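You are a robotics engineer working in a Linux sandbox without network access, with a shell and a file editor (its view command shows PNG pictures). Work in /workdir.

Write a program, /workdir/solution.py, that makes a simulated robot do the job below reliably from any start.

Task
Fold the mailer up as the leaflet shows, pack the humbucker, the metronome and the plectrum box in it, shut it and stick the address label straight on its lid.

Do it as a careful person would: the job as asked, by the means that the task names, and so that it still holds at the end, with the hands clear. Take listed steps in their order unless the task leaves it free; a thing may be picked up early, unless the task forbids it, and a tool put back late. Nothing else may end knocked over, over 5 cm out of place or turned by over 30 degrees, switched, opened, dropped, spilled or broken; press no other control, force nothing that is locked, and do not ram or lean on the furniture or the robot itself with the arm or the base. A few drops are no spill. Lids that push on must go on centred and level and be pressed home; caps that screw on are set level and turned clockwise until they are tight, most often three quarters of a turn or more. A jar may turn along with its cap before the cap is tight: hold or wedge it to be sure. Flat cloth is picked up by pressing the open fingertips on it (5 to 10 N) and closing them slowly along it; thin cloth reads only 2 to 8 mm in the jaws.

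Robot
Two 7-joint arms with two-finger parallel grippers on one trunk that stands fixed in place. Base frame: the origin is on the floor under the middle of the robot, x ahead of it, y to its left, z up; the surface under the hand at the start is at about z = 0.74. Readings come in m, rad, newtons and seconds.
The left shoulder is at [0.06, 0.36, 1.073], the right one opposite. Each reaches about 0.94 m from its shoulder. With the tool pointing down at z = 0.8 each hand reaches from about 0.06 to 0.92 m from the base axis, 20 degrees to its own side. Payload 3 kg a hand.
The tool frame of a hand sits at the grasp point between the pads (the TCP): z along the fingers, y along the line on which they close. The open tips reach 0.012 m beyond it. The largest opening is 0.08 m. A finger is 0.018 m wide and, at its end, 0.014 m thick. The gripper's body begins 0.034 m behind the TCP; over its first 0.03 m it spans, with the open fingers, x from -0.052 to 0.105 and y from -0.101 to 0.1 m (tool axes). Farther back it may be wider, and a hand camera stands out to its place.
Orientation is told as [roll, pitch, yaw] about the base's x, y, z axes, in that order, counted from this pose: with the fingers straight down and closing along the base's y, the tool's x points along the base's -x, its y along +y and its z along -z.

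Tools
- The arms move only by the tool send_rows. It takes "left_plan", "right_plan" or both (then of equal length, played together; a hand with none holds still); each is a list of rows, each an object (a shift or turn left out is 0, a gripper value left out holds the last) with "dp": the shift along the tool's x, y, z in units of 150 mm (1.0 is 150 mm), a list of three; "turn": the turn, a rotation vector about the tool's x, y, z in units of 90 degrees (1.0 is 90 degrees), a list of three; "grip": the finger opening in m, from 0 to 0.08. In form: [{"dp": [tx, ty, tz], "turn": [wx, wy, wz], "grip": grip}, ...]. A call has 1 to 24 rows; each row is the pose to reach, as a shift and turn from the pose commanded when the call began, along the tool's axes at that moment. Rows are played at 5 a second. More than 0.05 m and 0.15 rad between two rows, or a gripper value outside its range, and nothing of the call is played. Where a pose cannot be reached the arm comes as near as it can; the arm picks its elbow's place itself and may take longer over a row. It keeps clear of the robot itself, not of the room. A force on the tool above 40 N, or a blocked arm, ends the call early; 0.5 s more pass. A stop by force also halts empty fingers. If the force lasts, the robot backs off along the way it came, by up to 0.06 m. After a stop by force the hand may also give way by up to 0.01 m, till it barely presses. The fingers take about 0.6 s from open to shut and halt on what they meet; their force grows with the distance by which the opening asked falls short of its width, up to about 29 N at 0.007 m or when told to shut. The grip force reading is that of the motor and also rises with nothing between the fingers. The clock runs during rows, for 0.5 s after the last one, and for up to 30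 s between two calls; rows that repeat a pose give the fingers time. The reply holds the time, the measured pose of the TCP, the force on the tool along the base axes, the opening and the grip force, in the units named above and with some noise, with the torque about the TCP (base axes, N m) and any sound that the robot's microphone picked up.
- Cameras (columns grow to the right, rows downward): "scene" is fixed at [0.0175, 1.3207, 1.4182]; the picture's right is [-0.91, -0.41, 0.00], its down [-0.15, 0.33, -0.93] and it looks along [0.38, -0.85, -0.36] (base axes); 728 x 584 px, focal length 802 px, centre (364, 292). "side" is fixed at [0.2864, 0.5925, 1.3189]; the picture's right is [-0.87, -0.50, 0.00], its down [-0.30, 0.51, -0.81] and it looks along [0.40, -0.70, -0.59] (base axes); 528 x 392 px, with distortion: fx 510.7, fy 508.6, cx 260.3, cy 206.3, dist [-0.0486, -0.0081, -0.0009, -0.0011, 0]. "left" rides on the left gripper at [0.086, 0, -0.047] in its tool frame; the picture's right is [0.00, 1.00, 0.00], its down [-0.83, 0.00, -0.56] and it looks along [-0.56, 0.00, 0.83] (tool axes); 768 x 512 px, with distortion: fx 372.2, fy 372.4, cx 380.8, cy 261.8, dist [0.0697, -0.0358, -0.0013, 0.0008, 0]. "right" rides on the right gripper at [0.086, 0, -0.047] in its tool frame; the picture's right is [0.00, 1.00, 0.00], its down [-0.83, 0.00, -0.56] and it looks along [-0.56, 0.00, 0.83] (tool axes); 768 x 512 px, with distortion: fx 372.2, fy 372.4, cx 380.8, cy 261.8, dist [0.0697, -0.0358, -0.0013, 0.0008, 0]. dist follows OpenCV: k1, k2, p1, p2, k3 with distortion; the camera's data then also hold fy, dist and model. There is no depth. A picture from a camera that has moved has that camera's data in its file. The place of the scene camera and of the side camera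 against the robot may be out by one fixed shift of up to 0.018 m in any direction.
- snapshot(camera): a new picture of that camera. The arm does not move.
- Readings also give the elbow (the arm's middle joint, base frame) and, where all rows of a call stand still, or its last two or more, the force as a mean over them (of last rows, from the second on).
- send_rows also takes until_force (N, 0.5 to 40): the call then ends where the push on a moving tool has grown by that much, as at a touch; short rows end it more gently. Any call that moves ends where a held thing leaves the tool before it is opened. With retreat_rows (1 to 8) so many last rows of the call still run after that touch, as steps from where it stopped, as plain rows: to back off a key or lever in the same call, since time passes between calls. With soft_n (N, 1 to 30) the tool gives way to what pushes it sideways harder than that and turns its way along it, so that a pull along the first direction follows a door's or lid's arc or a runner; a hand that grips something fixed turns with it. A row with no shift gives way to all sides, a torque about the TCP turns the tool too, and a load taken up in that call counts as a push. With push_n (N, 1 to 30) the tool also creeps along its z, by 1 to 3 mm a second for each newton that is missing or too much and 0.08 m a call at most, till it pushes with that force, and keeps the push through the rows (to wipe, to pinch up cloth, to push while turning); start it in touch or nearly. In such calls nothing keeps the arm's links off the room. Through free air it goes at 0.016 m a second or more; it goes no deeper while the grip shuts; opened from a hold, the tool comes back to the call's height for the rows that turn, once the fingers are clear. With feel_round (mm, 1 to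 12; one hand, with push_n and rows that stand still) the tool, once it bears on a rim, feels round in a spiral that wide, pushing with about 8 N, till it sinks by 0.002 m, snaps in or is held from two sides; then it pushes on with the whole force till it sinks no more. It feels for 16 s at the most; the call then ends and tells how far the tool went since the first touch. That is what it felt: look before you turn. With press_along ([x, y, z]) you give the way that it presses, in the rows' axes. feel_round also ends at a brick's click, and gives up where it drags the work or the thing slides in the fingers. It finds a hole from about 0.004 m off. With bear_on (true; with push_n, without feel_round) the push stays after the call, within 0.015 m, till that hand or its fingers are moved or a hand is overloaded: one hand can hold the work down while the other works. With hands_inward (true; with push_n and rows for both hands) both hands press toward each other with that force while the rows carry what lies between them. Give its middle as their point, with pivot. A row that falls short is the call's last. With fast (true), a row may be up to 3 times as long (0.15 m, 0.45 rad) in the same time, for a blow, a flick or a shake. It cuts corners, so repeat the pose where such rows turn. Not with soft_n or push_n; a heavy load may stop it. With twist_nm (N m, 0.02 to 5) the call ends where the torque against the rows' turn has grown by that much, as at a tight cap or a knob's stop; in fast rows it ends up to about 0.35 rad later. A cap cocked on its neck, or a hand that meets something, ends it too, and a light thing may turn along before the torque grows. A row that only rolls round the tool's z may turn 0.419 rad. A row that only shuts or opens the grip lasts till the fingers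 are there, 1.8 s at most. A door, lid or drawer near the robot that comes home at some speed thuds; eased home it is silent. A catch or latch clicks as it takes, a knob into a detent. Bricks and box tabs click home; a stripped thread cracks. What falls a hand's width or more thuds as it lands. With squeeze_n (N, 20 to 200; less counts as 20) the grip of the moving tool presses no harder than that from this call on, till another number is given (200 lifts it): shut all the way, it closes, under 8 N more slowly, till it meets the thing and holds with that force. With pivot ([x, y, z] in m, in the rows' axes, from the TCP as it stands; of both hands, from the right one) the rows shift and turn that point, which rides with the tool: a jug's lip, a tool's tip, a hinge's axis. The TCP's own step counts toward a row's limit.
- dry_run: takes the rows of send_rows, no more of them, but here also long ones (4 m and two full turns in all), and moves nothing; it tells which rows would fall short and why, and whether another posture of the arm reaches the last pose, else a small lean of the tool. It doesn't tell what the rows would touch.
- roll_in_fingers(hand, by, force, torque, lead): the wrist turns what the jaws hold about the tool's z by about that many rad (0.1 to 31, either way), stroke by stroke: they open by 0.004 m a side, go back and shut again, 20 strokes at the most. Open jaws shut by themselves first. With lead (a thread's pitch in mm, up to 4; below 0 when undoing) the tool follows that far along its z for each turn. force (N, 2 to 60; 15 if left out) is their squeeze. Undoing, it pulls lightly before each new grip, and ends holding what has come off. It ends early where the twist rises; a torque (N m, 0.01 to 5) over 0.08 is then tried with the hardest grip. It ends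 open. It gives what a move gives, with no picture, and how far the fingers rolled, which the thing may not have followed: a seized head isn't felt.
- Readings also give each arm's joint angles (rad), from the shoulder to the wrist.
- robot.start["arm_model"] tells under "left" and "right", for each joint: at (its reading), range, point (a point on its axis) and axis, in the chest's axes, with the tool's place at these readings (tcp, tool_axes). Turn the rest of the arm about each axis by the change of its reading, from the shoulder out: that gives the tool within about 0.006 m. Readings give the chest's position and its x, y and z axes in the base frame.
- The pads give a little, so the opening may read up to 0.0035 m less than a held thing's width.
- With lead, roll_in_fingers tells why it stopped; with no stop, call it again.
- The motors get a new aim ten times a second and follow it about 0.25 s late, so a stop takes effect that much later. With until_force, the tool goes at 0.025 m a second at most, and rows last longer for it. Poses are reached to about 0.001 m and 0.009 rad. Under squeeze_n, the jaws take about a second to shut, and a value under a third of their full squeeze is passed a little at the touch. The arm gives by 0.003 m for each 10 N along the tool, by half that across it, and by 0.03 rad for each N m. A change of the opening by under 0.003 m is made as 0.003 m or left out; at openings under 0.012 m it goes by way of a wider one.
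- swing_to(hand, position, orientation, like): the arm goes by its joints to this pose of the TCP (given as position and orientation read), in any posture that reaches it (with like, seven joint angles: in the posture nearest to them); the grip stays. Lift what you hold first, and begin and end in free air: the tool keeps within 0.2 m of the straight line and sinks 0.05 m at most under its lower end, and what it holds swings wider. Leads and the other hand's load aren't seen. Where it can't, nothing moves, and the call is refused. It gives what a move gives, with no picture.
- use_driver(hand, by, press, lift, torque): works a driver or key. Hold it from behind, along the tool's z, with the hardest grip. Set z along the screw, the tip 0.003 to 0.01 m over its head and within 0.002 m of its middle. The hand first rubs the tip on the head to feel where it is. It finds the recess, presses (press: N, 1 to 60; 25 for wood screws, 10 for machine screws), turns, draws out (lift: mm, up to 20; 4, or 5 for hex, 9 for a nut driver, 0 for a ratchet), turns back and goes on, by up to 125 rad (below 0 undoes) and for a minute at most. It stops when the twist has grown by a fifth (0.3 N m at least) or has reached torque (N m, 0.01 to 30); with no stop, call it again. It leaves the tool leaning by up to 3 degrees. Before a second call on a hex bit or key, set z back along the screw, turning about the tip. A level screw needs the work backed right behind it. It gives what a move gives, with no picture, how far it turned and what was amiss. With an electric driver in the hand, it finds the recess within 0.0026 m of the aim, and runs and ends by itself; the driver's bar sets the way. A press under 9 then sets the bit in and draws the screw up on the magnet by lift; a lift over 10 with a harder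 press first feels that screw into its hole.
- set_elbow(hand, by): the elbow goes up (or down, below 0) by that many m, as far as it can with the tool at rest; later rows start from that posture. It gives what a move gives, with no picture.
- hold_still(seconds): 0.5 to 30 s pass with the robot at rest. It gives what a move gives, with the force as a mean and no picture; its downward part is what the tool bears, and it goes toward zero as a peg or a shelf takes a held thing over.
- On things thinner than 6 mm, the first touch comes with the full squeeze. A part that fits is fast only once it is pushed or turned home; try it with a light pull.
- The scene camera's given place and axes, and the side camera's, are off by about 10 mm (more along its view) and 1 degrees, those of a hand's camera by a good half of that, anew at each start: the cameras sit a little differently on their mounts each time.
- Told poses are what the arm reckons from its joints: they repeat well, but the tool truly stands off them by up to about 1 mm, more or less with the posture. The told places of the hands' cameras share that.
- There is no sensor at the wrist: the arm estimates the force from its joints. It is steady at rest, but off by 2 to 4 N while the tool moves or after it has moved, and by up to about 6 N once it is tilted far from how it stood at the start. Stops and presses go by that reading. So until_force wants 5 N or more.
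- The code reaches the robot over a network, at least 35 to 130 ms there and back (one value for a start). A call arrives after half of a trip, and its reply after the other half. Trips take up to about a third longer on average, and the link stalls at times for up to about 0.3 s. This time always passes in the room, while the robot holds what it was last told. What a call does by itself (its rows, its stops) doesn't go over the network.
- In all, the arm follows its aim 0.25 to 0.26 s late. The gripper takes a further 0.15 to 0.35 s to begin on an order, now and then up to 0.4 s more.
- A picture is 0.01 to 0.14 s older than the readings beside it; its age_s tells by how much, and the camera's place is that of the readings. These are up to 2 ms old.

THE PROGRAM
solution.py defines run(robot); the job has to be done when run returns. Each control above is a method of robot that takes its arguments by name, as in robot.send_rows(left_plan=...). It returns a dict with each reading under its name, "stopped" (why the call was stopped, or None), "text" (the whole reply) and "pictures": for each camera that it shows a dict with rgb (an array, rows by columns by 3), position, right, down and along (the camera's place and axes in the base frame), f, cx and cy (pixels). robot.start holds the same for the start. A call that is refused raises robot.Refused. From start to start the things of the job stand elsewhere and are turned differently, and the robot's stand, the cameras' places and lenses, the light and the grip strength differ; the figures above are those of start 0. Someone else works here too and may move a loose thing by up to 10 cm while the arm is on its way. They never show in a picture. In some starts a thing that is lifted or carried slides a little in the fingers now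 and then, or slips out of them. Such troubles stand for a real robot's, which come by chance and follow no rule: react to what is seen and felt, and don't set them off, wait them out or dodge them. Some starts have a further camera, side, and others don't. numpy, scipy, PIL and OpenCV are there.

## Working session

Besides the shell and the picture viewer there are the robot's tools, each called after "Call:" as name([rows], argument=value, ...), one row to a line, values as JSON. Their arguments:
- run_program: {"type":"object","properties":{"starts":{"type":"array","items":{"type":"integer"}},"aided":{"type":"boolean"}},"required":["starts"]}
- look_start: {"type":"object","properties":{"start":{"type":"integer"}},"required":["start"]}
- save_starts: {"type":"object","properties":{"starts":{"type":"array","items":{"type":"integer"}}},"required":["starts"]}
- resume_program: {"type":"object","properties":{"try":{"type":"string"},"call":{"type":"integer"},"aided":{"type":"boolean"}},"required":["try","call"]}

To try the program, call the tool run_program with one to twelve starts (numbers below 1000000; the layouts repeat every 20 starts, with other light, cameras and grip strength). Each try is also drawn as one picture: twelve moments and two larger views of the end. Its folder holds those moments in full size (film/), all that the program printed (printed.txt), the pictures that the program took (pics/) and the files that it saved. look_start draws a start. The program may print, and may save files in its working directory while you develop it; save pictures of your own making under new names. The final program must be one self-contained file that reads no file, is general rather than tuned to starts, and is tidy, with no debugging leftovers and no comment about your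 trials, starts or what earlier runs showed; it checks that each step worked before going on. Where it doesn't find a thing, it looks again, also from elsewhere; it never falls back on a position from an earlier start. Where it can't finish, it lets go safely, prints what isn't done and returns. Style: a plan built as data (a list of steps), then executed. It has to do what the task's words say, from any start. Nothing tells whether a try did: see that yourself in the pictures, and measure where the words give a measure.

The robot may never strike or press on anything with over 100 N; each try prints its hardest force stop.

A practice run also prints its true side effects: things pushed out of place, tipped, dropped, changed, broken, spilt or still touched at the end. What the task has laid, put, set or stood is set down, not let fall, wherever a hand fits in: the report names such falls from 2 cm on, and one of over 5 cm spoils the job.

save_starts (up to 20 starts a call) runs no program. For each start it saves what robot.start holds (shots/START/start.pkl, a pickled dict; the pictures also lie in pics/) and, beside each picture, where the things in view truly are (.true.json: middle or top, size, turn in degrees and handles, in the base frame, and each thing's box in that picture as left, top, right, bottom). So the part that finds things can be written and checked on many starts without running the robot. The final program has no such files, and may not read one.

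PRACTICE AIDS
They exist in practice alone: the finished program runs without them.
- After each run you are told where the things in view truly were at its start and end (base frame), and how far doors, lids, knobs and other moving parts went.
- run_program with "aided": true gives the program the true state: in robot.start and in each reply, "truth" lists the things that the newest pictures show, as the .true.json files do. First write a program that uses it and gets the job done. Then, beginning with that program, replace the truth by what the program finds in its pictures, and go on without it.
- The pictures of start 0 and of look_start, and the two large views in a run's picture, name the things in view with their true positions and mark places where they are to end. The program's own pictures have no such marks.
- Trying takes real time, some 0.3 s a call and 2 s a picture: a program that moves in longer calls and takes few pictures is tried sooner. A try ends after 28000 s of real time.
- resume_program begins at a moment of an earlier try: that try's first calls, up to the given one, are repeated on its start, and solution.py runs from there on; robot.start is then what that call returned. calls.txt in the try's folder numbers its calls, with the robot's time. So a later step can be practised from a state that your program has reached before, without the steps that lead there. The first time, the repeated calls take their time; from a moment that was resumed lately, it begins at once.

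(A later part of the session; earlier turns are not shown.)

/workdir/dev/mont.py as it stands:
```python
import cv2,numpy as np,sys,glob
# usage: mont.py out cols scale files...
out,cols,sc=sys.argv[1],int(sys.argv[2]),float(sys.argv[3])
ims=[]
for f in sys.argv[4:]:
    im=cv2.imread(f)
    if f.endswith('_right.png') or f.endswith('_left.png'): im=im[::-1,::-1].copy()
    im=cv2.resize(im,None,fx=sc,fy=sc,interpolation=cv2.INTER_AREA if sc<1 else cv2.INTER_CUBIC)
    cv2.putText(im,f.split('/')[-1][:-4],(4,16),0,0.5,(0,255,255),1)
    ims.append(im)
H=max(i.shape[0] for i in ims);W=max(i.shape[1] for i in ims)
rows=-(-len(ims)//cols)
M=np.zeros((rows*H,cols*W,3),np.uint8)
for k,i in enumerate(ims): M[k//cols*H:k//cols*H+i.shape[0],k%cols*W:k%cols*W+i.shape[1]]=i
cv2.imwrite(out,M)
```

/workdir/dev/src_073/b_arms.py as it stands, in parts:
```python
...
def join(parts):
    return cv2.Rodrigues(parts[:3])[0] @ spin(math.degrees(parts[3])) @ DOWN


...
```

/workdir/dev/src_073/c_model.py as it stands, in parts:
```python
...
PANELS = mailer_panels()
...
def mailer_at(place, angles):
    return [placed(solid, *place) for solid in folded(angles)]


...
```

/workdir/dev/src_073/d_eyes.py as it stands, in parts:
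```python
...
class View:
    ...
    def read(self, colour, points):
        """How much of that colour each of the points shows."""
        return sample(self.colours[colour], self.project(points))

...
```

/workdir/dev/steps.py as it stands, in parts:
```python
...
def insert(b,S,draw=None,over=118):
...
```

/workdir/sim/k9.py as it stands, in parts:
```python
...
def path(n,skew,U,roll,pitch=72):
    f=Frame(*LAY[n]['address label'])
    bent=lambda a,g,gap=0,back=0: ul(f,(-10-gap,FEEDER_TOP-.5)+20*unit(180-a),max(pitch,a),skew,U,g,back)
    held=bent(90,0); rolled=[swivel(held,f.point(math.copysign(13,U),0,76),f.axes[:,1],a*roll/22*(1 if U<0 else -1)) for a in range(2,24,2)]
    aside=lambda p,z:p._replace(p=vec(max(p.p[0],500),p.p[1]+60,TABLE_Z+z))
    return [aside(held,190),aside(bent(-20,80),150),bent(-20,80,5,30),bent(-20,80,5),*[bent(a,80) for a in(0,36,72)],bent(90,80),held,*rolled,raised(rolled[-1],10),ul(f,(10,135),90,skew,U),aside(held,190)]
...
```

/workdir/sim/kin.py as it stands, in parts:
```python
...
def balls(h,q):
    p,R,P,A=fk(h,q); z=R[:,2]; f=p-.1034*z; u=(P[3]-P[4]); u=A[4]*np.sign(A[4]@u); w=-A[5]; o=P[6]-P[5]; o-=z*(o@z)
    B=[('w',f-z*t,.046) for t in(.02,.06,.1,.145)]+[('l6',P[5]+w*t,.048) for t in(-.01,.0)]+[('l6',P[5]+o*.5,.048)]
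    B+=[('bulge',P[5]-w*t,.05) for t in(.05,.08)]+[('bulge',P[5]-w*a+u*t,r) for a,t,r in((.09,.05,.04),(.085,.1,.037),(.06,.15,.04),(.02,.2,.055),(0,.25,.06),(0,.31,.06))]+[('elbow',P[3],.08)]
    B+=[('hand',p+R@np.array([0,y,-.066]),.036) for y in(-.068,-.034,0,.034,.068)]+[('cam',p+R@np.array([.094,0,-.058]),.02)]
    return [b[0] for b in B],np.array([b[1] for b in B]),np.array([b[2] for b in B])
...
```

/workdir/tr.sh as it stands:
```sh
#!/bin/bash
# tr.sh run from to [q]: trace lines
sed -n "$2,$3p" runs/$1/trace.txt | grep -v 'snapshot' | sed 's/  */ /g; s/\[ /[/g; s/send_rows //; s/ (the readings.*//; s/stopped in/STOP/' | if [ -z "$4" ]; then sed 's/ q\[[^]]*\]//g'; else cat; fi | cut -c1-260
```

```bash
cd /workdir; ./tr.sh 074_start38 163 164 q; ./tr.sh 074_start38 186 196 q | cut -c1-250; cat > /tmp/k2.py <<'EOF'
import sys,glob; sys.path.insert(0,'/workdir/sim'); import kin
exec(''.join(open(f).read() for f in sorted(glob.glob('/workdir/src/[a-j]_*.py'))))
def dense(s):
    n=len(s)//2; c=s.mean(0); P=[]
    for i in range(n):
        a,b=s[i],s[(i+1)%n]
        for t in np.linspace(0,1,12):
            for w in np.linspace(0,1,6): P.append(c+w*(a+(b-a)*t-c))
    return np.array(P)
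def check(tag,h,q,place,angles):
    names,C,Rr=kin.balls(h,np.array(q)); out=[]
    for nm,s in zip(PANELS,mailer_at(place,angles)):
        D=np.linalg.norm(dense(s)[:,None]-C[None]*1000,axis=2).min(0)-Rr*1000; i=D.argmin(); out.append((round(D[i]),nm,names[i]))
    print(tag,h,sorted(out)[:3])
for bw in (60,75,90,105,120,135,145):
    A={'back wall':bw,'lid':12,'front wall':80}
    check(bw,'left',[0.18, 0.37, 0.48, 2.71, 1.88, -0.03, -2.85],(323,39,-90),A)
    check(bw,'left',[0.43, 0.34, 0.16, 2.69, 1.42, 0.09, -2.41],(375,40,-90),A)
check(145,'right',[0.74, -0.05, 0.21, 2.85, 2.11, 0.76, -1.21],(323,39,-90),{'back wall':140,'lid':15,'front wall':80})
check(145,'right',[0.65, 0.03, 0.16, 2.75, 1.92, 0.78, -1.16],(375,39,-90),{'back wall':140,'lid':15,'front wall':80})
EOF
python3 /tmp/k2.py; grep -n "ear\|lid\|wall" runs/074_start71/calls.txt | head -3; python3 dev/mont.py /tmp/m.png 2 1.5 runs/074_start38/film/07*.png runs/067_start71/film/0[789]*.png; ls runs/067_start71/film
```

```text
163 fold_back_wall t=250.6 L p[321.6 215.6 756. ] F[3.7 -2.9 28.8] w68.3 q[0.17, 0.37, 0.48, 2.7, 1.94, -0.04, -2.88] R p[521.2 -8.2 867.2] F[-3.1 0.6 2.2] w80.1 q[0.53, 0.44, -0.07, 2.15, 1.45, 0.94, -0.88] 
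164 fold_back_wall t=252.7 L p[318.3 215.7 756.4] F[-8.4 -5.2 28.5] w68.3 q[0.17, 0.37, 0.49, 2.7, 1.92, -0.04, -2.88] R p[385. -10.8 950.5] F[-2.9 1.3 1. ] w80.1 q[0.61, -0.04, 0.02, 2.58, 1.53, 0.83, -0.83] STOP row 8 (left hand): the force on the tool passe
187 swing_to fold_back_wall/swing t=286.2 L p[309.5 234. 885.8] F[0.3 0.4 -1.3] w80.1 q[-0.29, -0.61, 0.91, 3.03, 1.03, 0.77, -2.18] R p[450.7 -159.5 981.7] F[-4.7 2.3 1.9] w80.1 q[0.53, -0.2, -0.06, 2.54, -0.02, 0.8, -1.08] 
188 hold_still fold_back_wall/swing/wait t=287.2 L p[309.6 233.9 885.8] F[0.5 0.2 -1.4] w80.1 q[-0.29, -0.6, 0.91, 3.03, 1.03, 0.77, -2.19] R p[450.7 -159.6 981.8] F[-5. 2.2 2. ] w80.1 q[0.53, -0.2, -0.06, 2.54, -0.02, 0.8, -1.08] 
189 fold_back_wall/swing t=288.5 L p[309.5 233.8 886.7] F[-0.4 -1. -1.4] w67.9 q[-0.28, -0.61, 0.91, 3.04, 1.03, 0.77, -2.17] R p[450.7 -159.6 981.7] F[-3.1 3.1 0.2] w80.1 q[0.53, -0.2, -0.06, 2.54, -0.02, 0.8, -1.08] 
190 fold_back_wall/bear t=290.1 L p[309.7 234.8 762.6] F[-5.4 -0.1 8.3] w68.3 q[-0.38, 0.37, 0.87, 2.97, 0.79, -0.15, -2.2] R p[450.7 -159.6 981.9] F[0.2 1.6 2.6] w80.1 q[0.53, -0.2, -0.06, 2.54, -0.02, 0.8, -1.08] 
191 fold_back_wall/bear t=291.5 L p[308.8 234.7 757.7] F[-9.1 2.1 18.9] w68.9 q[-0.4, 0.43, 0.88, 2.98, 0.77, -0.24, -2.2] R p[450.3 -159.7 982. ] F[0.2 1.7 2. ] w80.1 q[0.53, -0.2, -0.06, 2.54, -0.02, 0.8, -1.08] 
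192 fold_back_wall/bear t=292.6 L p[310.1 234.6 754.8] F[-6.6 1.3 23.7] w68.9 q[-0.38, 0.44, 0.86, 2.97, 0.77, -0.24, -2.2] R p[450.3 -159.7 981.9] F[-0.6 1.5 -0.2] w80.1 q[0.53, -0.2, -0.06, 2.54, -0.02, 0.8, -1.08] 
193 fold_back_wall t=298.0 L p[310.3 234.8 754.7] F[-6.9 0. 30.2] w68.6 q[-0.38, 0.44, 0.85, 2.97, 0.76, -0.24, -2.2] R p[450.7 -45.8 818.5] F[-3.5 -0.2 2.8] w80.1 q[0.75, 0.38, -0.24, 2.44, 1.98, 0.87, -1.15] 
194 fold_back_wall t=302.8 L p[310.4 234.8 754.7] F[-7.1 -1.3 30.7] w68.6 q[-0.38, 0.44, 0.85, 2.97, 0.76, -0.24, -2.2] R p[153.9 44.6 872.8] F[-1.9 2. 0.7] w79.8 q[-0.12, -0.33, 1.58, 2.81, 2.86, 0.68, -1.07] 
195 hold_still fold_back_wall/wait t=328.3 L p[310.7 234.8 754.8] F[-6.9 0.4 30.4] w68.9 q[-0.38, 0.44, 0.85, 2.97, 0.76, -0.24, -2.2] R p[153.8 44.2 872.6] F[-2.3 2.3 0.3] w79.8 q[-0.12, -0.33, 1.58, 2.81, 2.85, 0.67, -1.07] 
196 fold_back_wall t=332.4 L p[310.7 234.8 754.8] F[-6. 1.8 29.9] w68.9 q[-0.37, 0.44, 0.85, 2.97, 0.76, -0.24, -2.2] R p[336.5 -121.2 999.7] F[-2.6 3.4 1.5] w80.1 q[-0.04, -0.68, 0.53, 2.98, 1.64, 1.05, -0.59] 
60 left [(29, 'left lid wing', 'hand'), (30, 'left back ear', 'hand'), (30, 'left front ear', 'hand')]
60 left [(26, 'left lid wing', 'hand'), (28, 'left front ear', 'hand'), (32, 'left back ear', 'hand')]
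75 left [(24, 'left lid wing', 'hand'), (27, 'left back ear', 'hand'), (30, 'left front ear', 'hand')]
75 left [(22, 'left lid wing', 'hand'), (28, 'left front ear', 'hand'), (29, 'left back ear', 'hand')]
90 left [(27, 'left back ear', 'hand'), (27, 'left lid wing', 'hand'), (30, 'left front ear', 'hand')]
90 left [(23, 'left lid wing', 'hand'), (28, 'left front ear', 'hand'), (29, 'left back ear', 'hand')]
105 left [(24, 'left lid wing', 'w'), (28, 'left back ear', 'hand'), (29, 'tuck flap', 'l6')]
105 left [(22, 'left lid wing', 'w'), (28, 'left front ear', 'hand'), (29, 'left back ear', 'hand')]
120 left [(23, 'left lid wing', 'hand'), (29, 'left back ear', 'hand'), (30, 'left front ear', 'hand')]
120 left [(20, 'left lid wing', 'hand'), (28, 'left front ear', 'hand'), (31, 'left back ear', 'hand')]
135 left [(24, 'left lid wing', 'hand'), (30, 'left front ear', 'hand'), (33, 'left back ear', 'hand')]
135 left [(21, 'left lid wing', 'hand'), (28, 'left front ear', 'hand'), (35, 'left back ear', 'hand')]
145 left [(27, 'left lid wing', 'hand'), (30, 'left front ear', 'hand'), (37, 'left back ear', 'hand')]
145 left [(24, 'left lid wing', 'hand'), (28, 'left front ear', 'hand'), (39, 'left back ear', 'hand')]
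145 right [(14, 'right lid wing', 'hand'), (30, 'lid', 'hand'), (32, 'tuck flap', 'hand')]
145 right [(13, 'right lid wing', 'hand'), (30, 'lid', 'hand'), (33, 'tuck flap', 'hand')]
00_0s.png
01_23s.png
02_45s.png
03_73s.png
04_96s.png
05_123s.png
06_147s.png
07_187s.png
08_232s.png
09_298s.png
10_389s.png
11_468s.png
```

```bash
cd /workdir; ls; wc -l src/*.py; cat build.sh
```

```text
build.sh
dev
dump.py
last.sh
mk_exp.sh
pics
pq.sh
pr.sh
runs
shots
sim
solution.py
src
start0
tr.sh
v
  108 src/a_geometry.py
  181 src/b_arms.py
   97 src/c_model.py
  272 src/d_eyes.py
  102 src/e_job.py
  327 src/f_bench.py
  315 src/g_fold.py
  163 src/h_pack.py
  114 src/i_label.py
   56 src/j_plan.py
   16 src/x_click.py
   79 src/x_dev.py
   10 src/x_survey.py
 1840 total
#!/bin/bash
# build.sh [dev files...] : concatenates the sources (and dev files) into solution.py
cd /workdir; cat src/[a-j]_*.py "$@" > solution.py; python3 -c "import ast;ast.parse(open('solution.py').read())"
```

```bash
cd /workdir; cat src/a_geometry.py src/b_arms.py
```

```text
"""Fold a roll-end mailer, pack three things in it, shut it and label it.

Lengths are in mm and angles in degrees, except where they go to or come from the robot.
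The mailer's frame has its origin under the middle of its floor: u runs along the front wall
(to the right, seen from the front), v towards the lid and z up.
"""
import itertools
import math
import re
from collections import namedtuple
from contextlib import contextmanager, suppress

import cv2
import numpy as np
from scipy.optimize import least_squares
from scipy.spatial.transform import Rotation

HANDS = ("left", "right")
TABLE_Z = 740.0
TIP = 12.0                      # how far the fingertips reach beyond the TCP
DOWN = np.diag([-1.0, 1.0, -1.0])

Pose = namedtuple("Pose", "p R grip", defaults=(None,))


class Trouble(Exception):
    """A step did not go as it should."""


# ---------------------------------------------------------------- geometry

def vec(*values):
    return np.array(values, float)


def unit(angle):
    return vec(math.cos(math.radians(angle)), math.sin(math.radians(angle)))


def bearing(d):
    return math.degrees(math.atan2(d[1], d[0]))


def wrap(angle, period=360):
    return (angle + period / 2) % period - period / 2


def turn(axis, angle=1.0):
    """Rotation by angle about axis, whose length scales the angle."""
    return cv2.Rodrigues(np.asarray(axis, float) * math.radians(angle))[0]


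def spin(angle):
    return turn((0, 0, 1), angle)


def rotvec(R):
    return Rotation.from_matrix(R).as_rotvec()


def blend(table, x):
    """Interpolate the columns of a table at the value x of its first one."""
    table = np.array(table, float)
    return [np.interp(x, table[:, 0], column) for column in table[:, 1:].T]


def swivel(pose, centre, axis, angle):
    Q = turn(axis, angle)
    return Pose(centre + Q @ (pose.p - centre), Q @ pose.R, pose.grip)


def raised(pose, height):
    return pose._replace(p=pose.p + vec(0, 0, height))


class Frame:
    """A place on the table. With side -1 it is mirrored: u then counts to the left."""

    def __init__(self, x, y, yaw, side=1):
        self.x, self.y, self.yaw, self.side = x, y, yaw, side
        self.origin, self.axes = vec(x, y, TABLE_Z), spin(yaw)
        self.hand, self.other = HANDS[::-side]

    def seen_from(self, side):
        return Frame(self.x, self.y, self.yaw, side)

    def point(self, u, v, z):
        return self.origin + self.axes @ vec(self.side * u, v, z)

    def local(self, p):
        return (np.asarray(p) - self.origin) @ self.axes * (self.side, 1, 1)

    def at(self, point, camera, lean=0, to=0, x=0, y=0, back=0, grip=None):
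        """The pose that puts a point of the fingertips' plane (x, y in the tool) on point.

        The camera's side of the hand faces the bearing camera, the hand leans by lean towards
        the bearing to, and it is drawn back along its fingers by back.
        """
        if self.side < 0:
            camera, to = 180 - camera, 180 - to
        R = self.axes @ turn((*unit(to + 90), 0), lean) @ spin(camera + 180) @ DOWN
        return Pose(self.point(*point) - R @ vec(x, self.side * y, TIP + back), R, grip)


def robot_frame(side):
    """The robot's own place, as a frame: u counts out to that side and v ahead."""
    return Frame(0, 0, -90, side)


# ---------------------------------------------------------------- arms

# Arm postures: joint angles of an arm that points straight ahead with its hand unturned.
POSTURES = {
    "upright": (0.3, 0.4, -0.3, 2.3, 0.0, 0.8, 0.0),
    "lean back": (-0.6, 0.4, 0.6, 2.6, -1.9, 0.55, 1.9),
    "lean in": (0.0, 0.4, 0.0, 2.5, -1.6, 0.6, 1.6),
    "lean out": (0.9, 0.5, -0.7, 2.4, 1.7, 0.4, -1.7),
}
SHOULDER = vec(60, -360, 1073)


def split(R, hand):
    """An orientation as a lean vector and a heading within the wrist's range, in rad."""
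    up = -R[:, 2]
    axis = vec(-up[1], up[0], 0)
    size = np.linalg.norm(axis)
    lean = axis * math.atan2(size, up[2]) / max(size, 1e-9)
    level = cv2.Rodrigues(-lean)[0] @ R @ DOWN
    side = 1 if hand == "right" else -1
    heading = (side * math.atan2(level[1, 0], level[0, 0]) + 2.2) % (2 * math.pi) - 2.2
    return np.append(lean, side * heading)


def join(parts):
    return cv2.Rodrigues(parts[:3])[0] @ spin(math.degrees(parts[3])) @ DOWN


def skeleton(model, angles):
    """The tool's pose and the places of the joints, in the chest's frame (m), at these joint angles."""
    R, shift, joints = np.eye(3), np.zeros(3), []
    for at, point, axis, angle in zip(model["at"], model["point"], model["axis"], angles):
        joints.append(R @ point + shift)
        Q = turn(R @ axis, math.degrees(angle - at))
        R, shift = Q @ R, Q @ (shift - joints[-1]) + joints[-1]
    return Pose(R @ model["tcp"] + shift, R @ np.transpose(model["tool_axes"])), np.array(joints)


class Arms:
    """Moves the hands through poses given in the base frame."""

    def __init__(self, robot):
        self.robot, self.reading, self.clicks = robot, robot.start, 0
        self.aim = {hand: self.pose(hand) for hand in HANDS}

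    def call(self, control, **arguments):
        try:
            reply = getattr(self.robot, control)(**arguments)
        except self.robot.Refused as refusal:
            raise Trouble(f"{control} was refused: {refusal}") from None
        if "left_position" in reply:
            self.reading = reply
        self.clicks += "click" in reply["text"]
        return reply

    def pose(self, hand):
        R = Rotation.from_euler("xyz", self.reading[hand + "_orientation"]).as_matrix()
        return Pose(vec(*self.reading[hand + "_position"]) * 1000, R @ DOWN)

    def force(self, hand):
        return vec(*self.reading[hand + "_ft_force"])

    def opening(self, hand):
        return self.reading[hand + "_gripper_width"] * 1000

    def sync(self, *hands):
        self.aim.update({hand: self.pose(hand) for hand in hands})

    def wait(self, seconds):
        self.call("hold_still", seconds=seconds)

    def rows(self, paths, step):
        """Cut the paths into rows of equal number that the arms can play."""
        rows = {hand: [] for hand in paths}
        last = {hand: self.aim[hand] for hand in paths}
        for i in range(max(map(len, paths.values()))):
            goal = {hand: path[min(i, len(path) - 1)] for hand, path in paths.items()}
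            start = {hand: split(last[hand].R, hand) for hand in paths}
            change = {hand: split(goal[hand].R, hand) - start[hand] for hand in paths}
            count = math.ceil(max(
                max(np.linalg.norm(goal[hand].p - last[hand].p) / step,
                    np.linalg.norm(change[hand]) / 0.12,
                    np.linalg.norm(rotvec(last[hand].R.T @ goal[hand].R)) / 0.12)
                for hand in paths) - 1e-6)
            for t in np.linspace(0, 1, max(count, 1) + 1)[1:]:
                for hand in paths:
                    p = last[hand].p + (goal[hand].p - last[hand].p) * t
                    rows[hand].append(Pose(p, join(start[hand] + change[hand] * t), goal[hand].grip))
            last = goal
        return rows

    def plan(self, hand, poses):
        p, R, _ = self.aim[hand]
        plan = []
        for pose in poses:
            row = {"dp": (R.T @ (pose.p - p) / 150).tolist(),
                   "turn": (rotvec(R.T @ pose.R) / (math.pi / 2)).tolist()}
            if pose.grip is not None:
                row["grip"] = float(np.clip(pose.grip, 0, 80)) / 1000
            plan.append(row)
        return plan

    def both(self, paths, step=30, **options):
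        """Play a path for each hand named. Tells whether a touch that was asked for ended it."""
        rows = self.rows(paths, step)
        while any(rows.values()):
            plans = {hand + "_plan": self.plan(hand, poses[:24]) for hand, poses in rows.items()}
            reply = self.call("send_rows", **plans, **options)
            stopped = reply["stopped"] or ""
            if "left the tool" in stopped:
                done = int(re.search(r"row (\d+)", reply["text"]).group(1)) - 1
                count = len(next(iter(rows.values())))
                rows = {hand: rows.get(hand, [self.aim[hand]] * count)[done:] for hand in HANDS}
                self.sync(*HANDS)
                rows = self.rows(rows, step)
                continue
            for hand, poses in rows.items():
                self.aim[hand] = poses[:24][-1]._replace(grip=None)
                del poses[:24]
            if stopped or "out of reach" in reply["text"]:
                self.sync(*paths)
                if "as much as was asked" in stopped:
                    return True
                raise Trouble(stopped or "a pose is out of reach")
        return False

    def go(self, hand, *poses, **options):
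        return self.both({hand: poses}, **options)

    def grip(self, hand, opening):
        self.go(hand, self.aim[hand]._replace(grip=opening))

    def pinch(self, hand, card):
        self.grip(hand, 0)
        if not 1.2 < self.opening(hand) < 5:
            raise Trouble(card + " is not in the fingers")

    def joints_for(self, hand, pose, posture):
        """Joint angles like the posture's that reach the pose, off their limits and with the elbow kept in."""
        model, side = self.robot.start["arm_model"][hand], 1 if hand == "right" else -1
        low, high = np.transpose(model["range"])
        azimuth = math.radians(bearing(pose.p[:2] * (1, side) - SHOULDER[:2]))
        like = POSTURES[posture] + vec(azimuth, 0, 0, 0, 0, 0, azimuth - side * split(pose.R, hand)[3])

        def misfit(angles):
            tool, joints = skeleton(model, angles)
            return np.hstack([300 * (tool.p - (pose.p - (0, 0, SHOULDER[2])) / 1000), 100 * rotvec(tool.R @ pose.R.T),
                              2 * np.maximum(0.35 - np.minimum(angles - low, high - angles), 0),
                              30 * np.maximum(-0.39 - side * joints[2:4, 1], 0), 0.3 * (angles - like)])

        return least_squares(misfit, np.clip(like, low + 0.1, high - 0.1), bounds=(low, high), max_nfev=40).x

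    def swing(self, hand, pose, posture="upright"):
        """Go to a pose in free air by the joints, to end in the posture named."""
        like = self.joints_for(hand, pose, posture)
        other = HANDS[hand == "left"]
        for _ in range(3):
            stopped = self.call("swing_to", hand=hand, position=(pose.p / 1000).tolist(), like=like.tolist(),
                                orientation=Rotation.from_matrix(pose.R @ DOWN).as_euler("xyz").tolist())["stopped"]
            if not stopped:
                break
            aim = self.aim[other]
            self.sync(*HANDS)
            if "left the tool" not in stopped:
                raise Trouble(stopped)
            self.go(other, aim)
        self.wait(0.5)
        self.sync(hand)
        self.go(hand, pose)

    def travel(self, hand, pose):
        """Go to a pose high over the bench. Rows let the elbow wander, so wide turns are swung."""
        if np.linalg.norm(rotvec(self.aim[hand].R.T @ pose.R)) < 0.5:
            self.go(hand, pose, step=45)
            off = self.reading[hand + "_joint angles"] - self.joints_for(hand, pose, "upright")
            if self.reading[hand + "_elbow"][1] > -0.4 and np.abs(off).max() < 0.8:
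                return
        self.swing(hand, pose)
```

```bash
cd /workdir; cat src/c_model.py src/d_eyes.py src/e_job.py
```

```text
# ---------------------------------------------------------------- the things of the job

CARD = 2.8                      # thickness of the card
HINGE = CARD / 2                # height of the creases in the flat blank
TOP = 55.6                      # height of the folded box
# For each item: its size, the colour that tells it, how far that colour spreads round its
# middle, and the block that shows against the table (the humbucker's sides mirror the table).
Item = namedtuple("Item", "length width height colour mark shown")
ITEMS = {
    "humbucker": Item(84, 38, 20, "silver", (36, 8), (68.5, 37, 17, 18)),
    "metronome": Item(64, 40, 18, "green", (8, 8), (62.5, 39, 0, 16)),
    "plectrum box": Item(50, 38, 18, "red", (42, 30), (50, 38, 0, 17)),
}
LABEL = (80, 60)
FEEDER_TOP = 76.0


def oblong(u0, u1, v0, v1):
    return [(u0, v0), (u1, v0), (u1, v1), (u0, v1)]


def prism(outline, z0, z1):
    return np.array([(u, v, z) for z in (z0, z1) for u, v in outline], float)


def mailer_panels():
    """For each panel of the blank: its parent, a point on its crease, the crease's axis, its corners."""
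    tuck = [(82, 204.1)] + [tuple((60, 228.3) + 22 * unit(a)) for a in range(0, 91, 15)]
    ear = [(95, 55), (138, 55), (142.2, 59), (142.2, 86.9), (117.5, 101.3), (95, 102.6)]
    wing = [(87, 106), (97, 110), (107, 116.5), (117.5, 128), (124.5, 139), (130, 150), (130, 182.2), (87, 197.5)]
    panels = {
        "floor": (None, (0, 51.5), (-1, 0), oblong(-98.3, 98.3, -51.5, 51.5)),
        "front wall": ("floor", (0, -51.5), (-1, 0), oblong(-95, 95, -104.5, -51.5)),
        "back wall": ("floor", (0, 51.5), (1, 0), oblong(-95, 95, 51.5, 104.4)),
        "lid": ("back wall", (0, 104.4), (1, 0), oblong(-87, 87, 104.4, 204.1)),
        "tuck flap": ("lid", (0, 204.1), (1, 0), tuck + [(-u, v) for u, v in tuck]),
    }
    for side, hand in zip((-1, 1), HANDS):
        for name, parent, crease, outline in (
                ("front ear", "front wall", 95, [(u, -v) for u, v in ear]),
                ("back ear", "back wall", 95, ear),
                ("lid wing", "lid", 87, wing),
                ("outer wall", "floor", 98.3, oblong(98.3, 151.1, -52.8, 52.8)),
                ("wall top", hand + " outer wall", 151.1, oblong(151.1, 158, -48.7, 48.7)),
                ("inner wall", hand + " wall top", 158, [(158, -48.7), (209, -45.4), (209, 45.4), (158, 48.7)])):
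            panels[f"{hand} {name}"] = (parent, (side * crease, 0), (0, -side), [(side * u, v) for u, v in outline])
    return {name: (parent, vec(*point, HINGE), vec(*axis, 0), prism(outline, 0, CARD))
            for name, (parent, point, axis, outline) in panels.items()}


PANELS = mailer_panels()
SPRINGY = ("floor", "front wall", "back wall", "lid", "tuck flap", "left lid wing", "right lid wing")


def folded(angles):
    """The mailer's panels as solids in its own frame, with its creases at these angles."""
    moves, solids = {None: (np.eye(3), np.zeros(3))}, []
    for name, (parent, point, axis, corners) in PANELS.items():
        R, shift = moves[parent]
        Q = turn(axis, angles.get(name, 0))
        R, shift = moves[name] = R @ Q, shift + R @ (point - Q @ point)
        solids.append(corners @ R.T + shift)
    return solids


def block(length, width, z0, z1):
    return prism(oblong(-length / 2, length / 2, -width / 2, width / 2), z0, z1)


def morph(mask, operation, size):
    return cv2.morphologyEx(np.uint8(mask), operation, np.ones((size, size), np.uint8)) > 0


def fringe(solids, margin, z=0, count=40):
    """Points at height z round the solids' footprint, that far outside it (inside, below 0)."""
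    canvas = np.zeros((800, 800), np.uint8)
    for solid in solids:
        cv2.fillConvexPoly(canvas, cv2.convexHull(np.int32(solid[:, :2] + 400.5)), 1)
    canvas = np.uint8(morph(canvas, cv2.MORPH_CLOSE, 7))
    disc = cv2.getStructuringElement(cv2.MORPH_ELLIPSE, (2 * abs(margin) + 1,) * 2)
    canvas = (cv2.dilate if margin > 0 else cv2.erode)(canvas, disc)
    line = max(cv2.findContours(canvas, cv2.RETR_EXTERNAL, cv2.CHAIN_APPROX_NONE)[0], key=len)[:, 0] - 400
    return np.insert(line[np.linspace(0, len(line), count, endpoint=False).astype(int)] * 1.0, 2, z, 1)


def placed(points, x, y, yaw):
    return points @ spin(yaw).T + (x, y, TABLE_Z)


def mailer_at(place, angles):
    return [placed(solid, *place) for solid in folded(angles)]


FEEDER = prism(oblong(-62, 62, -8, 112), 0, FEEDER_TOP)           # in the frame of the label that it holds out
HAND = fringe([block(64, 202, 0, 0), prism(oblong(-52, 105, -20, 20), 0, 0)], 1, count=60)   # seen from above


# ---------------------------------------------------------------- seeing

MOUNT_SLACK = (8, 8, 12, 1, 1, 1)     # how far a camera's place and turn may be off


def warmth(rgb):
    """The picture's red against blue, red against green, and brightness."""
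    red, green, blue = cv2.split(cv2.GaussianBlur(rgb.astype(np.float32), (0, 0), 0.8) + 8)
    return np.log(red / blue), np.log(red / green), (red + green + blue) / 3


class Camera:
    """What is known of a hand's camera: the table's colour in it, and how its mount is off."""

    def __init__(self, picture):
        hue, flush, level = warmth(picture["rgb"])
        table = (level > 45) & (hue < np.quantile(hue[level > 45], 0.25))
        self.hue, self.flush = np.median(hue[table]), np.median(flush[table])
        self.error = np.zeros(len(MOUNT_SLACK))


class View:
    """A picture, with its pixels sorted by colour."""

    def __init__(self, camera, picture, opening):
        self.camera, self.picture = camera, picture
        self.place = vec(*picture["position"]) * 1000
        self.axes = np.array([picture[axis] for axis in ("right", "down", "along")], float).T
        self.rgb = cv2.GaussianBlur(picture["rgb"].astype(np.float32), (0, 0), 0.8)
        hue, flush, level = warmth(picture["rgb"])
        hue, flush = hue - camera.hue, flush - camera.flush
        level = level / np.median(level[(hue < 0.2) & (level > 45)].tolist() or 100)
        table, red = (hue < 0.2) & (level > 0.36) & (level < 1.55), flush > 0.75
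        card = (hue > 0.7) & ~red
        grey = ~(table | card | red)
        green = np.uint8(grey & (level > 0.7) & (flush - 0.55 * hue < -0.05))
        green = cv2.dilate(cv2.erode(green, np.ones((3, 3), np.uint8)), np.ones((17, 17), np.uint8)) > 0
        white = grey & (level > 1.3)
        mailer = card | morph(card, cv2.MORPH_DILATE, 13) & morph(table, cv2.MORPH_DILATE, 13) & ~table & (level < 0.7)
        colours = {"table": table, "card": card, "mailer": mailer, "not mailer": ~mailer, "ground": table | card, "thing": grey | red,
                   "red": red, "green": green, "not green": ~green, "silver": grey & (level > 0.8) & ~green,
                   "dark": grey & (level < 0.9), "white": white, "not white": ~white}
        clear = self.without_fingers(opening)
        self.colours = {name: (mask & clear).astype(np.float32) for name, mask in colours.items()}
        self.colours["seen"] = clear.astype(np.float32)

    def without_fingers(self, opening):
        mask = np.ones(self.rgb.shape[:2], np.uint8)
        lens = vec(86, 0, -47)
        axes = np.array([(0, 1, 0), (-0.83, 0, -0.56), (-0.56, 0, 0.83)])
        for side in (-1, 1):
            finger = [(x, side * (opening / 2 + y), z) for x in (-11, 12)
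                      for y, z in ((-2, 13), (15, 13), (-2, -8), (8, -25), (27, -25))]
            pixels = self.project(self.place + (finger - lens) @ axes.T @ self.axes.T)
            cv2.fillConvexPoly(mask, cv2.convexHull(pixels.astype(np.int32)), 0)
        return mask > 0

    def project(self, points):
        error, picture = self.camera.error, self.picture
        q = (points - self.place - self.axes @ error[:3]) @ (self.axes @ turn(error[3:]))
        depth = np.maximum(q[..., 2], 1)
        x, y = q[..., 0] / depth, q[..., 1] / depth
        k1, k2, p1, p2, k3 = picture.get("dist", (0,) * 5)
        r2 = np.minimum(x * x + y * y, 1.8)
        gain = 1 + r2 * (k1 + r2 * (k2 + r2 * k3))
        x, y = (x * gain + 2 * p1 * x * y + p2 * (r2 + 2 * x * x) * (r2 < 1.8),
                y * gain + 2 * p2 * x * y + p1 * (r2 + 2 * y * y) * (r2 < 1.8))
        pixels = np.stack([picture["f"] * x + picture["cx"], picture.get("fy", picture["f"]) * y + picture["cy"]], -1)
        return np.clip(pixels, -9000, 9000)

    def read(self, colour, points):
        """How much of that colour each of the points shows."""
        return sample(self.colours[colour], self.project(points))

    def cover(self, solids):
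        """How much more card than background the solids cover."""
        mask = np.zeros(self.rgb.shape[:2], np.uint8)
        for solid in solids:
            cv2.fillConvexPoly(mask, cv2.convexHull(np.int32(self.project(solid))), 1)
        card, table, seen = (cv2.mean(self.colours[name], mask)[0] for name in ("card", "table", "seen"))
        return cv2.countNonZero(mask) * (1.5 * card - 0.5 * table - 0.5 * seen)

    def outline(self, solids):
        """Points on the solids' silhouette, each as two corners, a share between them and a normal."""
        corners = self.project(np.vstack(solids)).astype(np.float32)
        ahead = (np.vstack(solids) - self.place) @ self.axes[:, 2] > 40
        covered, rows, first = np.zeros(self.rgb.shape[:2], np.uint8), [], 0
        for solid in solids:
            own = np.arange(first, first + len(solid))
            first += len(solid)
            if not ahead[own].all():
                continue
            hull = own[cv2.convexHull(corners[own], returnPoints=False)[:, 0]]
            cv2.fillConvexPoly(covered, np.int32(corners[hull] * 16), 1, shift=4)
            for a, b in zip(hull, np.roll(hull, -1)):
                dx, dy = corners[b] - corners[a]
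                length = math.hypot(dx, dy)
                count = min(int(length / 5), 60)
                rows += [(a, b, (i + 0.5) / count, dy / length, -dx / length) for i in range(count)]
        rows = np.array(rows).reshape(-1, 5)
        pixels = self.project(along(np.vstack(solids), rows))
        free = sample(covered, pixels[:, None] + rows[:, None, 3:] * [[2], [4]]).max(1, initial=0) == 0
        return rows[free & (sample(self.colours["seen"], pixels) > 0.5)]

    def edges(self, solids, inside, outside, reach):
        """The silhouette's points that have an edge between the two colours near, and those edges."""
        rows = self.outline(solids)
        start = self.project(along(np.vstack(solids), rows))
        offsets = np.arange(-reach - 3, reach + 4)
        line = start[:, None] + rows[:, None, 3:] * offsets[:, None]
        gate = sample(self.colours[inside], line)[:, :-6] * sample(self.colours[outside], line)[:, 6:] > 0.5
        shade = sample(self.rgb, line)
        slope = np.abs(shade[:, 2:] - shade[:, :-2]).sum(-1)
        best = (gate * slope[:, 2:-2] * (1 - 0.5 * np.abs(offsets[3:-3]) / reach)).argmax(1)
        near = best[:, None] + np.arange(1, 4)
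        weights = np.take_along_axis(slope, near, 1) ** 2 + 1e-6
        shift = (offsets[1:-1][near] * weights).sum(1) / weights.sum(1)
        found = gate.any(1)
        return rows[found], (start + rows[:, 3:] * shift[:, None])[found]


def sample(image, pixels):
    if not pixels.size:
        return np.zeros(pixels.shape[:-1] + image.shape[2:])
    grid = pixels.reshape(len(pixels), -1, 2).astype(np.float32)
    return cv2.remap(image, grid, None, cv2.INTER_LINEAR).reshape(pixels.shape[:-1] + image.shape[2:])


def along(corners, rows):
    a, b = corners[rows[:, 0].astype(int)], corners[rows[:, 1].astype(int)]
    return a + (b - a) * rows[:, 2:3]


def scores(views, probes, places):
    """For each place (x, y, yaw) of a thing, how well the probes show their colours.

    A probe is a colour and the points, in the thing's own frame, that should have it.
    """
    score = np.ones(len(places))
    for yaw in np.unique(places[:, 2]):
        chosen = places[:, 2] == yaw
        for colour, points in probes:
            points = placed(points, 0, 0, yaw) + places[chosen, None] * (1, 1, 0)
            pixels = [view.project(points) for view in views]
            hits, seen = (sum(sample(view.colours[name], p) for view, p in zip(views, pixels))
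                          for name in (colour, "seen"))
            score[chosen] *= ((hits + 0.003) / (seen + 0.01)).mean(1)
    return score


def grid(centre, reach, step):
    axes = [c + s * np.arange(-int(r / s), int(r / s) + 1) for c, r, s in zip(centre, reach, step)]
    return np.stack(np.meshgrid(*axes), -1).reshape(-1, 3).astype(float)


def locate(views, probes, centre, reach, step):
    """The best place within reach of centre, and its score: search coarsely, then round the best few."""
    places, step = grid(centre, reach, step), vec(*step)
    for count in (20, 3):
        best = places[np.argsort(-scores(views, probes, places))[:count]]
        step = step / 2.5
        places = np.vstack([grid(place, step * 1.5, step) for place in best])
    score = scores(views, probes, places)
    return places[score.argmax()], score.max()


def fit(views, shape, guess, slack, inside, outside="table", reaches=(9, 6, 4, 3, 3)):
    """Adjust the values that shape turns into solids until their silhouette lies on the pictures' edges.

    Gives the values and the share of the silhouette that lies on an edge.
    """
    values = guess = vec(*guess)
    for reach in reaches:
        solids = shape(values)
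        matches = [view.edges(solids, inside, outside, reach) for view in views]

        def gaps(values):
            corners = np.vstack(shape(values))
            return np.concatenate([((view.project(along(corners, rows)) - edges) * rows[:, 3:]).sum(1)
                                   for view, (rows, edges) in zip(views, matches)])

        def misfit(values):
            gap = gaps(values)
            return np.append(0.3 * gap / (1 + (3 * gap / reach) ** 2) ** 0.375, (values - guess) / slack)

        values = least_squares(misfit, values, x_scale=slack, max_nfev=12).x
    solids = shape(values)
    return values, np.sum(np.abs(gaps(values)) < 2) / max(sum(len(view.outline(solids)) for view in views), 1)


def find_mailer(views, centre, reach, angles):
    solids = folded(angles)
    faces = np.vstack([solid.mean(0) + 0.7 * (solid[::3] - solid.mean(0)) for solid in solids])
    probes = [("card", fringe(solids, -10) if not angles else faces), ("not mailer", fringe(solids, 10))]
    return locate(views, probes, centre, reach, (18, 18, 9))[0]


def find_angles(views, place, angles, names):
    """The crease angles, with those named chosen anew from their whole range."""
    angles, tried = dict(angles), np.arange(0, 101, 4.0)
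    for name in names:
        cover = [sum(view.cover(mailer_at(place, {**angles, name: a})) for view in views) for a in tried]
        angles[name] = tried[np.argmax(cover - 4 * np.abs(tried - angles.get(name, 0)))]
    return angles


def fit_mailer(views, place, angles, names):
    """The mailer's place and the named crease angles near those given, and how well they fit."""
    values, share = fit(views, lambda values: mailer_at(values[:3], {**angles, **dict(zip(names, values[3:]))}),
                        (*place, *map(angles.get, names)), (8, 8, 3) + (4,) * len(names), "mailer", "not mailer",
                        (16, 10, 6, 4, 3))
    return values[:3], {**angles, **dict(zip(names, values[3:]))}, share


def calibrate(views, cameras, place):
    """Find how the cameras are off from their pictures of the flat blank. Gives its place and the fit."""
    def shape(values):
        for camera, error in zip(cameras, values[3:].reshape(2, -1)):
            camera.error = error
        return mailer_at(values[:3], {})

    values, share = fit(views, shape, (*place, *np.zeros(12)), (20, 20, 10) + MOUNT_SLACK * 2, "card", "table",
                        (24, 16, 10, 6, 4, 3))
    return values[:3], share


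def lies_at(views, name, place):
    """Whether something of the item's size lies close to that place."""
    return locate(views, [("thing", fringe([block(*ITEMS[name].shown)], -8, 19, 16))], place, (10, 10, 0), (5, 5, 5))[1] > 0.5


def find_item(views, name, centre, reach):
    """The item's place if it shows within reach of centre, else None."""
    item = ITEMS[name]
    solid = block(*item.shown)
    probes = [("thing", fringe([solid], -4, 16, 16)), ("ground", fringe([solid], 14, 10, 16)),
              (item.colour, block(*item.mark, 17, 17)[:4])]
    if item.colour != "green":
        probes.append(("not green", fringe([solid], -12, 17, 12)))
    place, score = locate(views, probes, (*centre, 0), (*reach, 89), (10, 10, 20))
    place, share = max((fit(views, lambda place: [placed(solid, *place)], place + (0, 0, yaw), (15, 15, 25),
                            "thing", "ground") for yaw in (0, 90)), key=lambda result: result[1])
    return place if score > 0.5 and share > 0.55 else None


def find_label(views, centre, reach, z, behind=()):
    """The place of the label lying at height z if it shows within reach of centre, else None."""
    solid = block(*LABEL, z - 0.2, z)
    probes = [("white", fringe([solid], -4, z, 16)), ("not white", fringe([solid], 10, z, 16)), *behind]
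    place, score = locate(views, probes, centre, reach, (10, 10, 15))
    place, share = fit(views, lambda place: [placed(solid, *place)], place, (15, 15, 25), "white", "not white")
    return place if score > 0.45 and share > 0.55 else None


def find_edge(views):
    """How far ahead the table begins. Only cameras above the table see its edge without its side."""
    x, y = np.meshgrid(np.arange(150, 560, 0.5), np.arange(-420, 420, 10.0))
    points = np.stack([x, y, np.full_like(x, TABLE_Z)], -1)
    starts = []
    for view in views:
        table, other = view.read("table", points) > 0.5, view.read("seen", points) - view.read("ground", points) > 0.5
        for on, off in zip(table, other):
            i = np.argmax(np.convolve(on, np.ones(30))[29:] == 30)
            if i > 20 and off[i - 20:i - 4].all() and x[0, i] < view.place[0] - 20:
                starts.append(x[0, i])
    if len(starts) < 10:
        raise Trouble("the table's edge is not in sight")
    starts = vec(*starts)
    near = np.abs(starts[:, None] - starts) < 4
    return np.median(starts[near[near.sum(1).argmax()]])


# ---------------------------------------------------------------- the state of the job

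class Room:
    """A map of how far each spot of the bench is from anything in the way."""

    CELL = 4
    SPOTS = np.insert(np.mgrid[100:1000:CELL, -700:700:CELL], 2, TABLE_Z, 0).transpose(1, 2, 0).astype(float)

    def __init__(self, blocked):
        self.blocked = blocked
        outside, inside = (cv2.distanceTransform(np.uint8(mask), cv2.DIST_L2, 5) for mask in (~blocked, blocked))
        self.distance = np.minimum(outside - inside, 250) * self.CELL

    @classmethod
    def cells(cls, points):
        return (points - cls.SPOTS[0, 0])[..., 1::-1] / cls.CELL

    @classmethod
    def under(cls, solids):
        mask = np.zeros(cls.SPOTS.shape[:2], np.uint8)
        for solid in solids:
            cv2.fillConvexPoly(mask, cv2.convexHull(np.int32(cls.cells(solid) + 0.5)), 1)
        return mask > 0

    def with_(self, solids):
        return Room(self.blocked | self.under(solids))

    def crowding(self, points, places, margin):
        """For each place of a shape, how deep its points come into the margin round what is in the way."""
        x, y, yaw = vec(*places).T[..., None]
        spots = (points[:, 0] + 1j * points[:, 1]) * np.exp(1j * np.radians(yaw)) + x + 1j * y
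        spots = np.dstack([spots.real, spots.imag, 0 * spots.real])
        return np.maximum(margin - sample(self.distance, self.cells(spots)), 0).max(1)


class Job:
    """The robot and what it knows of the bench."""

    def __init__(self, robot):
        self.arms = Arms(robot)
        self.cameras = {}
        self.place, self.angles = None, {}      # of the mailer
        self.items, self.label = {}, None       # where they were last seen
        self.edge, self.sites = None, {}
        self.room = self.bulky = None           # all that is in the way, and the bulky part of it
        self.locked, self.packed, self.labelled = set(), set(), False      # creases that tabs hold; items in the box

    def box(self, side=1):
        return Frame(*self.place, side)

    def view(self, hand):
        picture = self.arms.call("snapshot", camera=hand)["pictures"][hand]
        if hand not in self.cameras:
            self.cameras[hand] = Camera(picture)
        return View(self.cameras[hand], picture, self.arms.opening(hand))

    def views_from(self, poses):
        for hand, pose in poses.items():
            self.arms.travel(hand, pose)
        self.arms.wait(0.5)
        return [self.view(hand) for hand in poses]

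    def look(self, *changed):
        """Find the mailer from both ends: as expected, with other angles at the creases changed, or moved."""
        views, changed = [], [name for name in changed if name not in self.locked]
        self.angles = {**dict.fromkeys(changed, 0), **self.angles}
        loose = [name for name in self.angles if name in SPRINGY or name in changed]
        for ahead, height, enough in ((0, 230, 0.8), (-70, 300, 0.77), (60, 340, 0.68)):
            ends = [Frame(*self.place[:2], -90, side) for side in (-1, 1)]
            views += self.views_from({end.hand: station(end, ahead, height) for end in ends})
            fits = [fit_mailer(views, self.place, self.angles, loose)]
            if fits[0][2] < 0.86:
                for place in (fits[0][0], find_mailer(views, self.place, (126, 126, 45), self.angles)):
                    fits.append(fit_mailer(views, place, find_angles(views, place, self.angles, changed), loose))
            place, angles, share = max(fits, key=lambda fit: fit[2])
            if share > enough:
                self.place, self.angles = place, angles
                return
        raise Trouble("the mailer does not look as it should")

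    def back_off(self):
        """Let go gently and take both hands up and away, as far as each will go."""
        arms = self.arms
        for hand in HANDS:
            with suppress(Trouble):
                arms.sync(hand)
                pose = arms.aim[hand]
                back = pose._replace(p=pose.p - 60 * pose.R[:, 2])
                arms.go(hand, raised(pose, 3)._replace(grip=arms.opening(hand) + 45))
                arms.go(hand, raised(back, 10), raised(back, max(1000 - back.p[2], 10)), step=15)
        for side in (-1, 1, -1):
            with suppress(Trouble):
                arms.swing(robot_frame(side).hand, robot_frame(side).at((240, 480, 290), -90, grip=80))


def station(end, ahead=0, height=230):
    """Where a hand waits and looks, beside its end of the mailer."""
    pose = end.at((200, ahead, height), 0, grip=80)
    pose.p[0] = max(pose.p[0], 450)
    return pose
```

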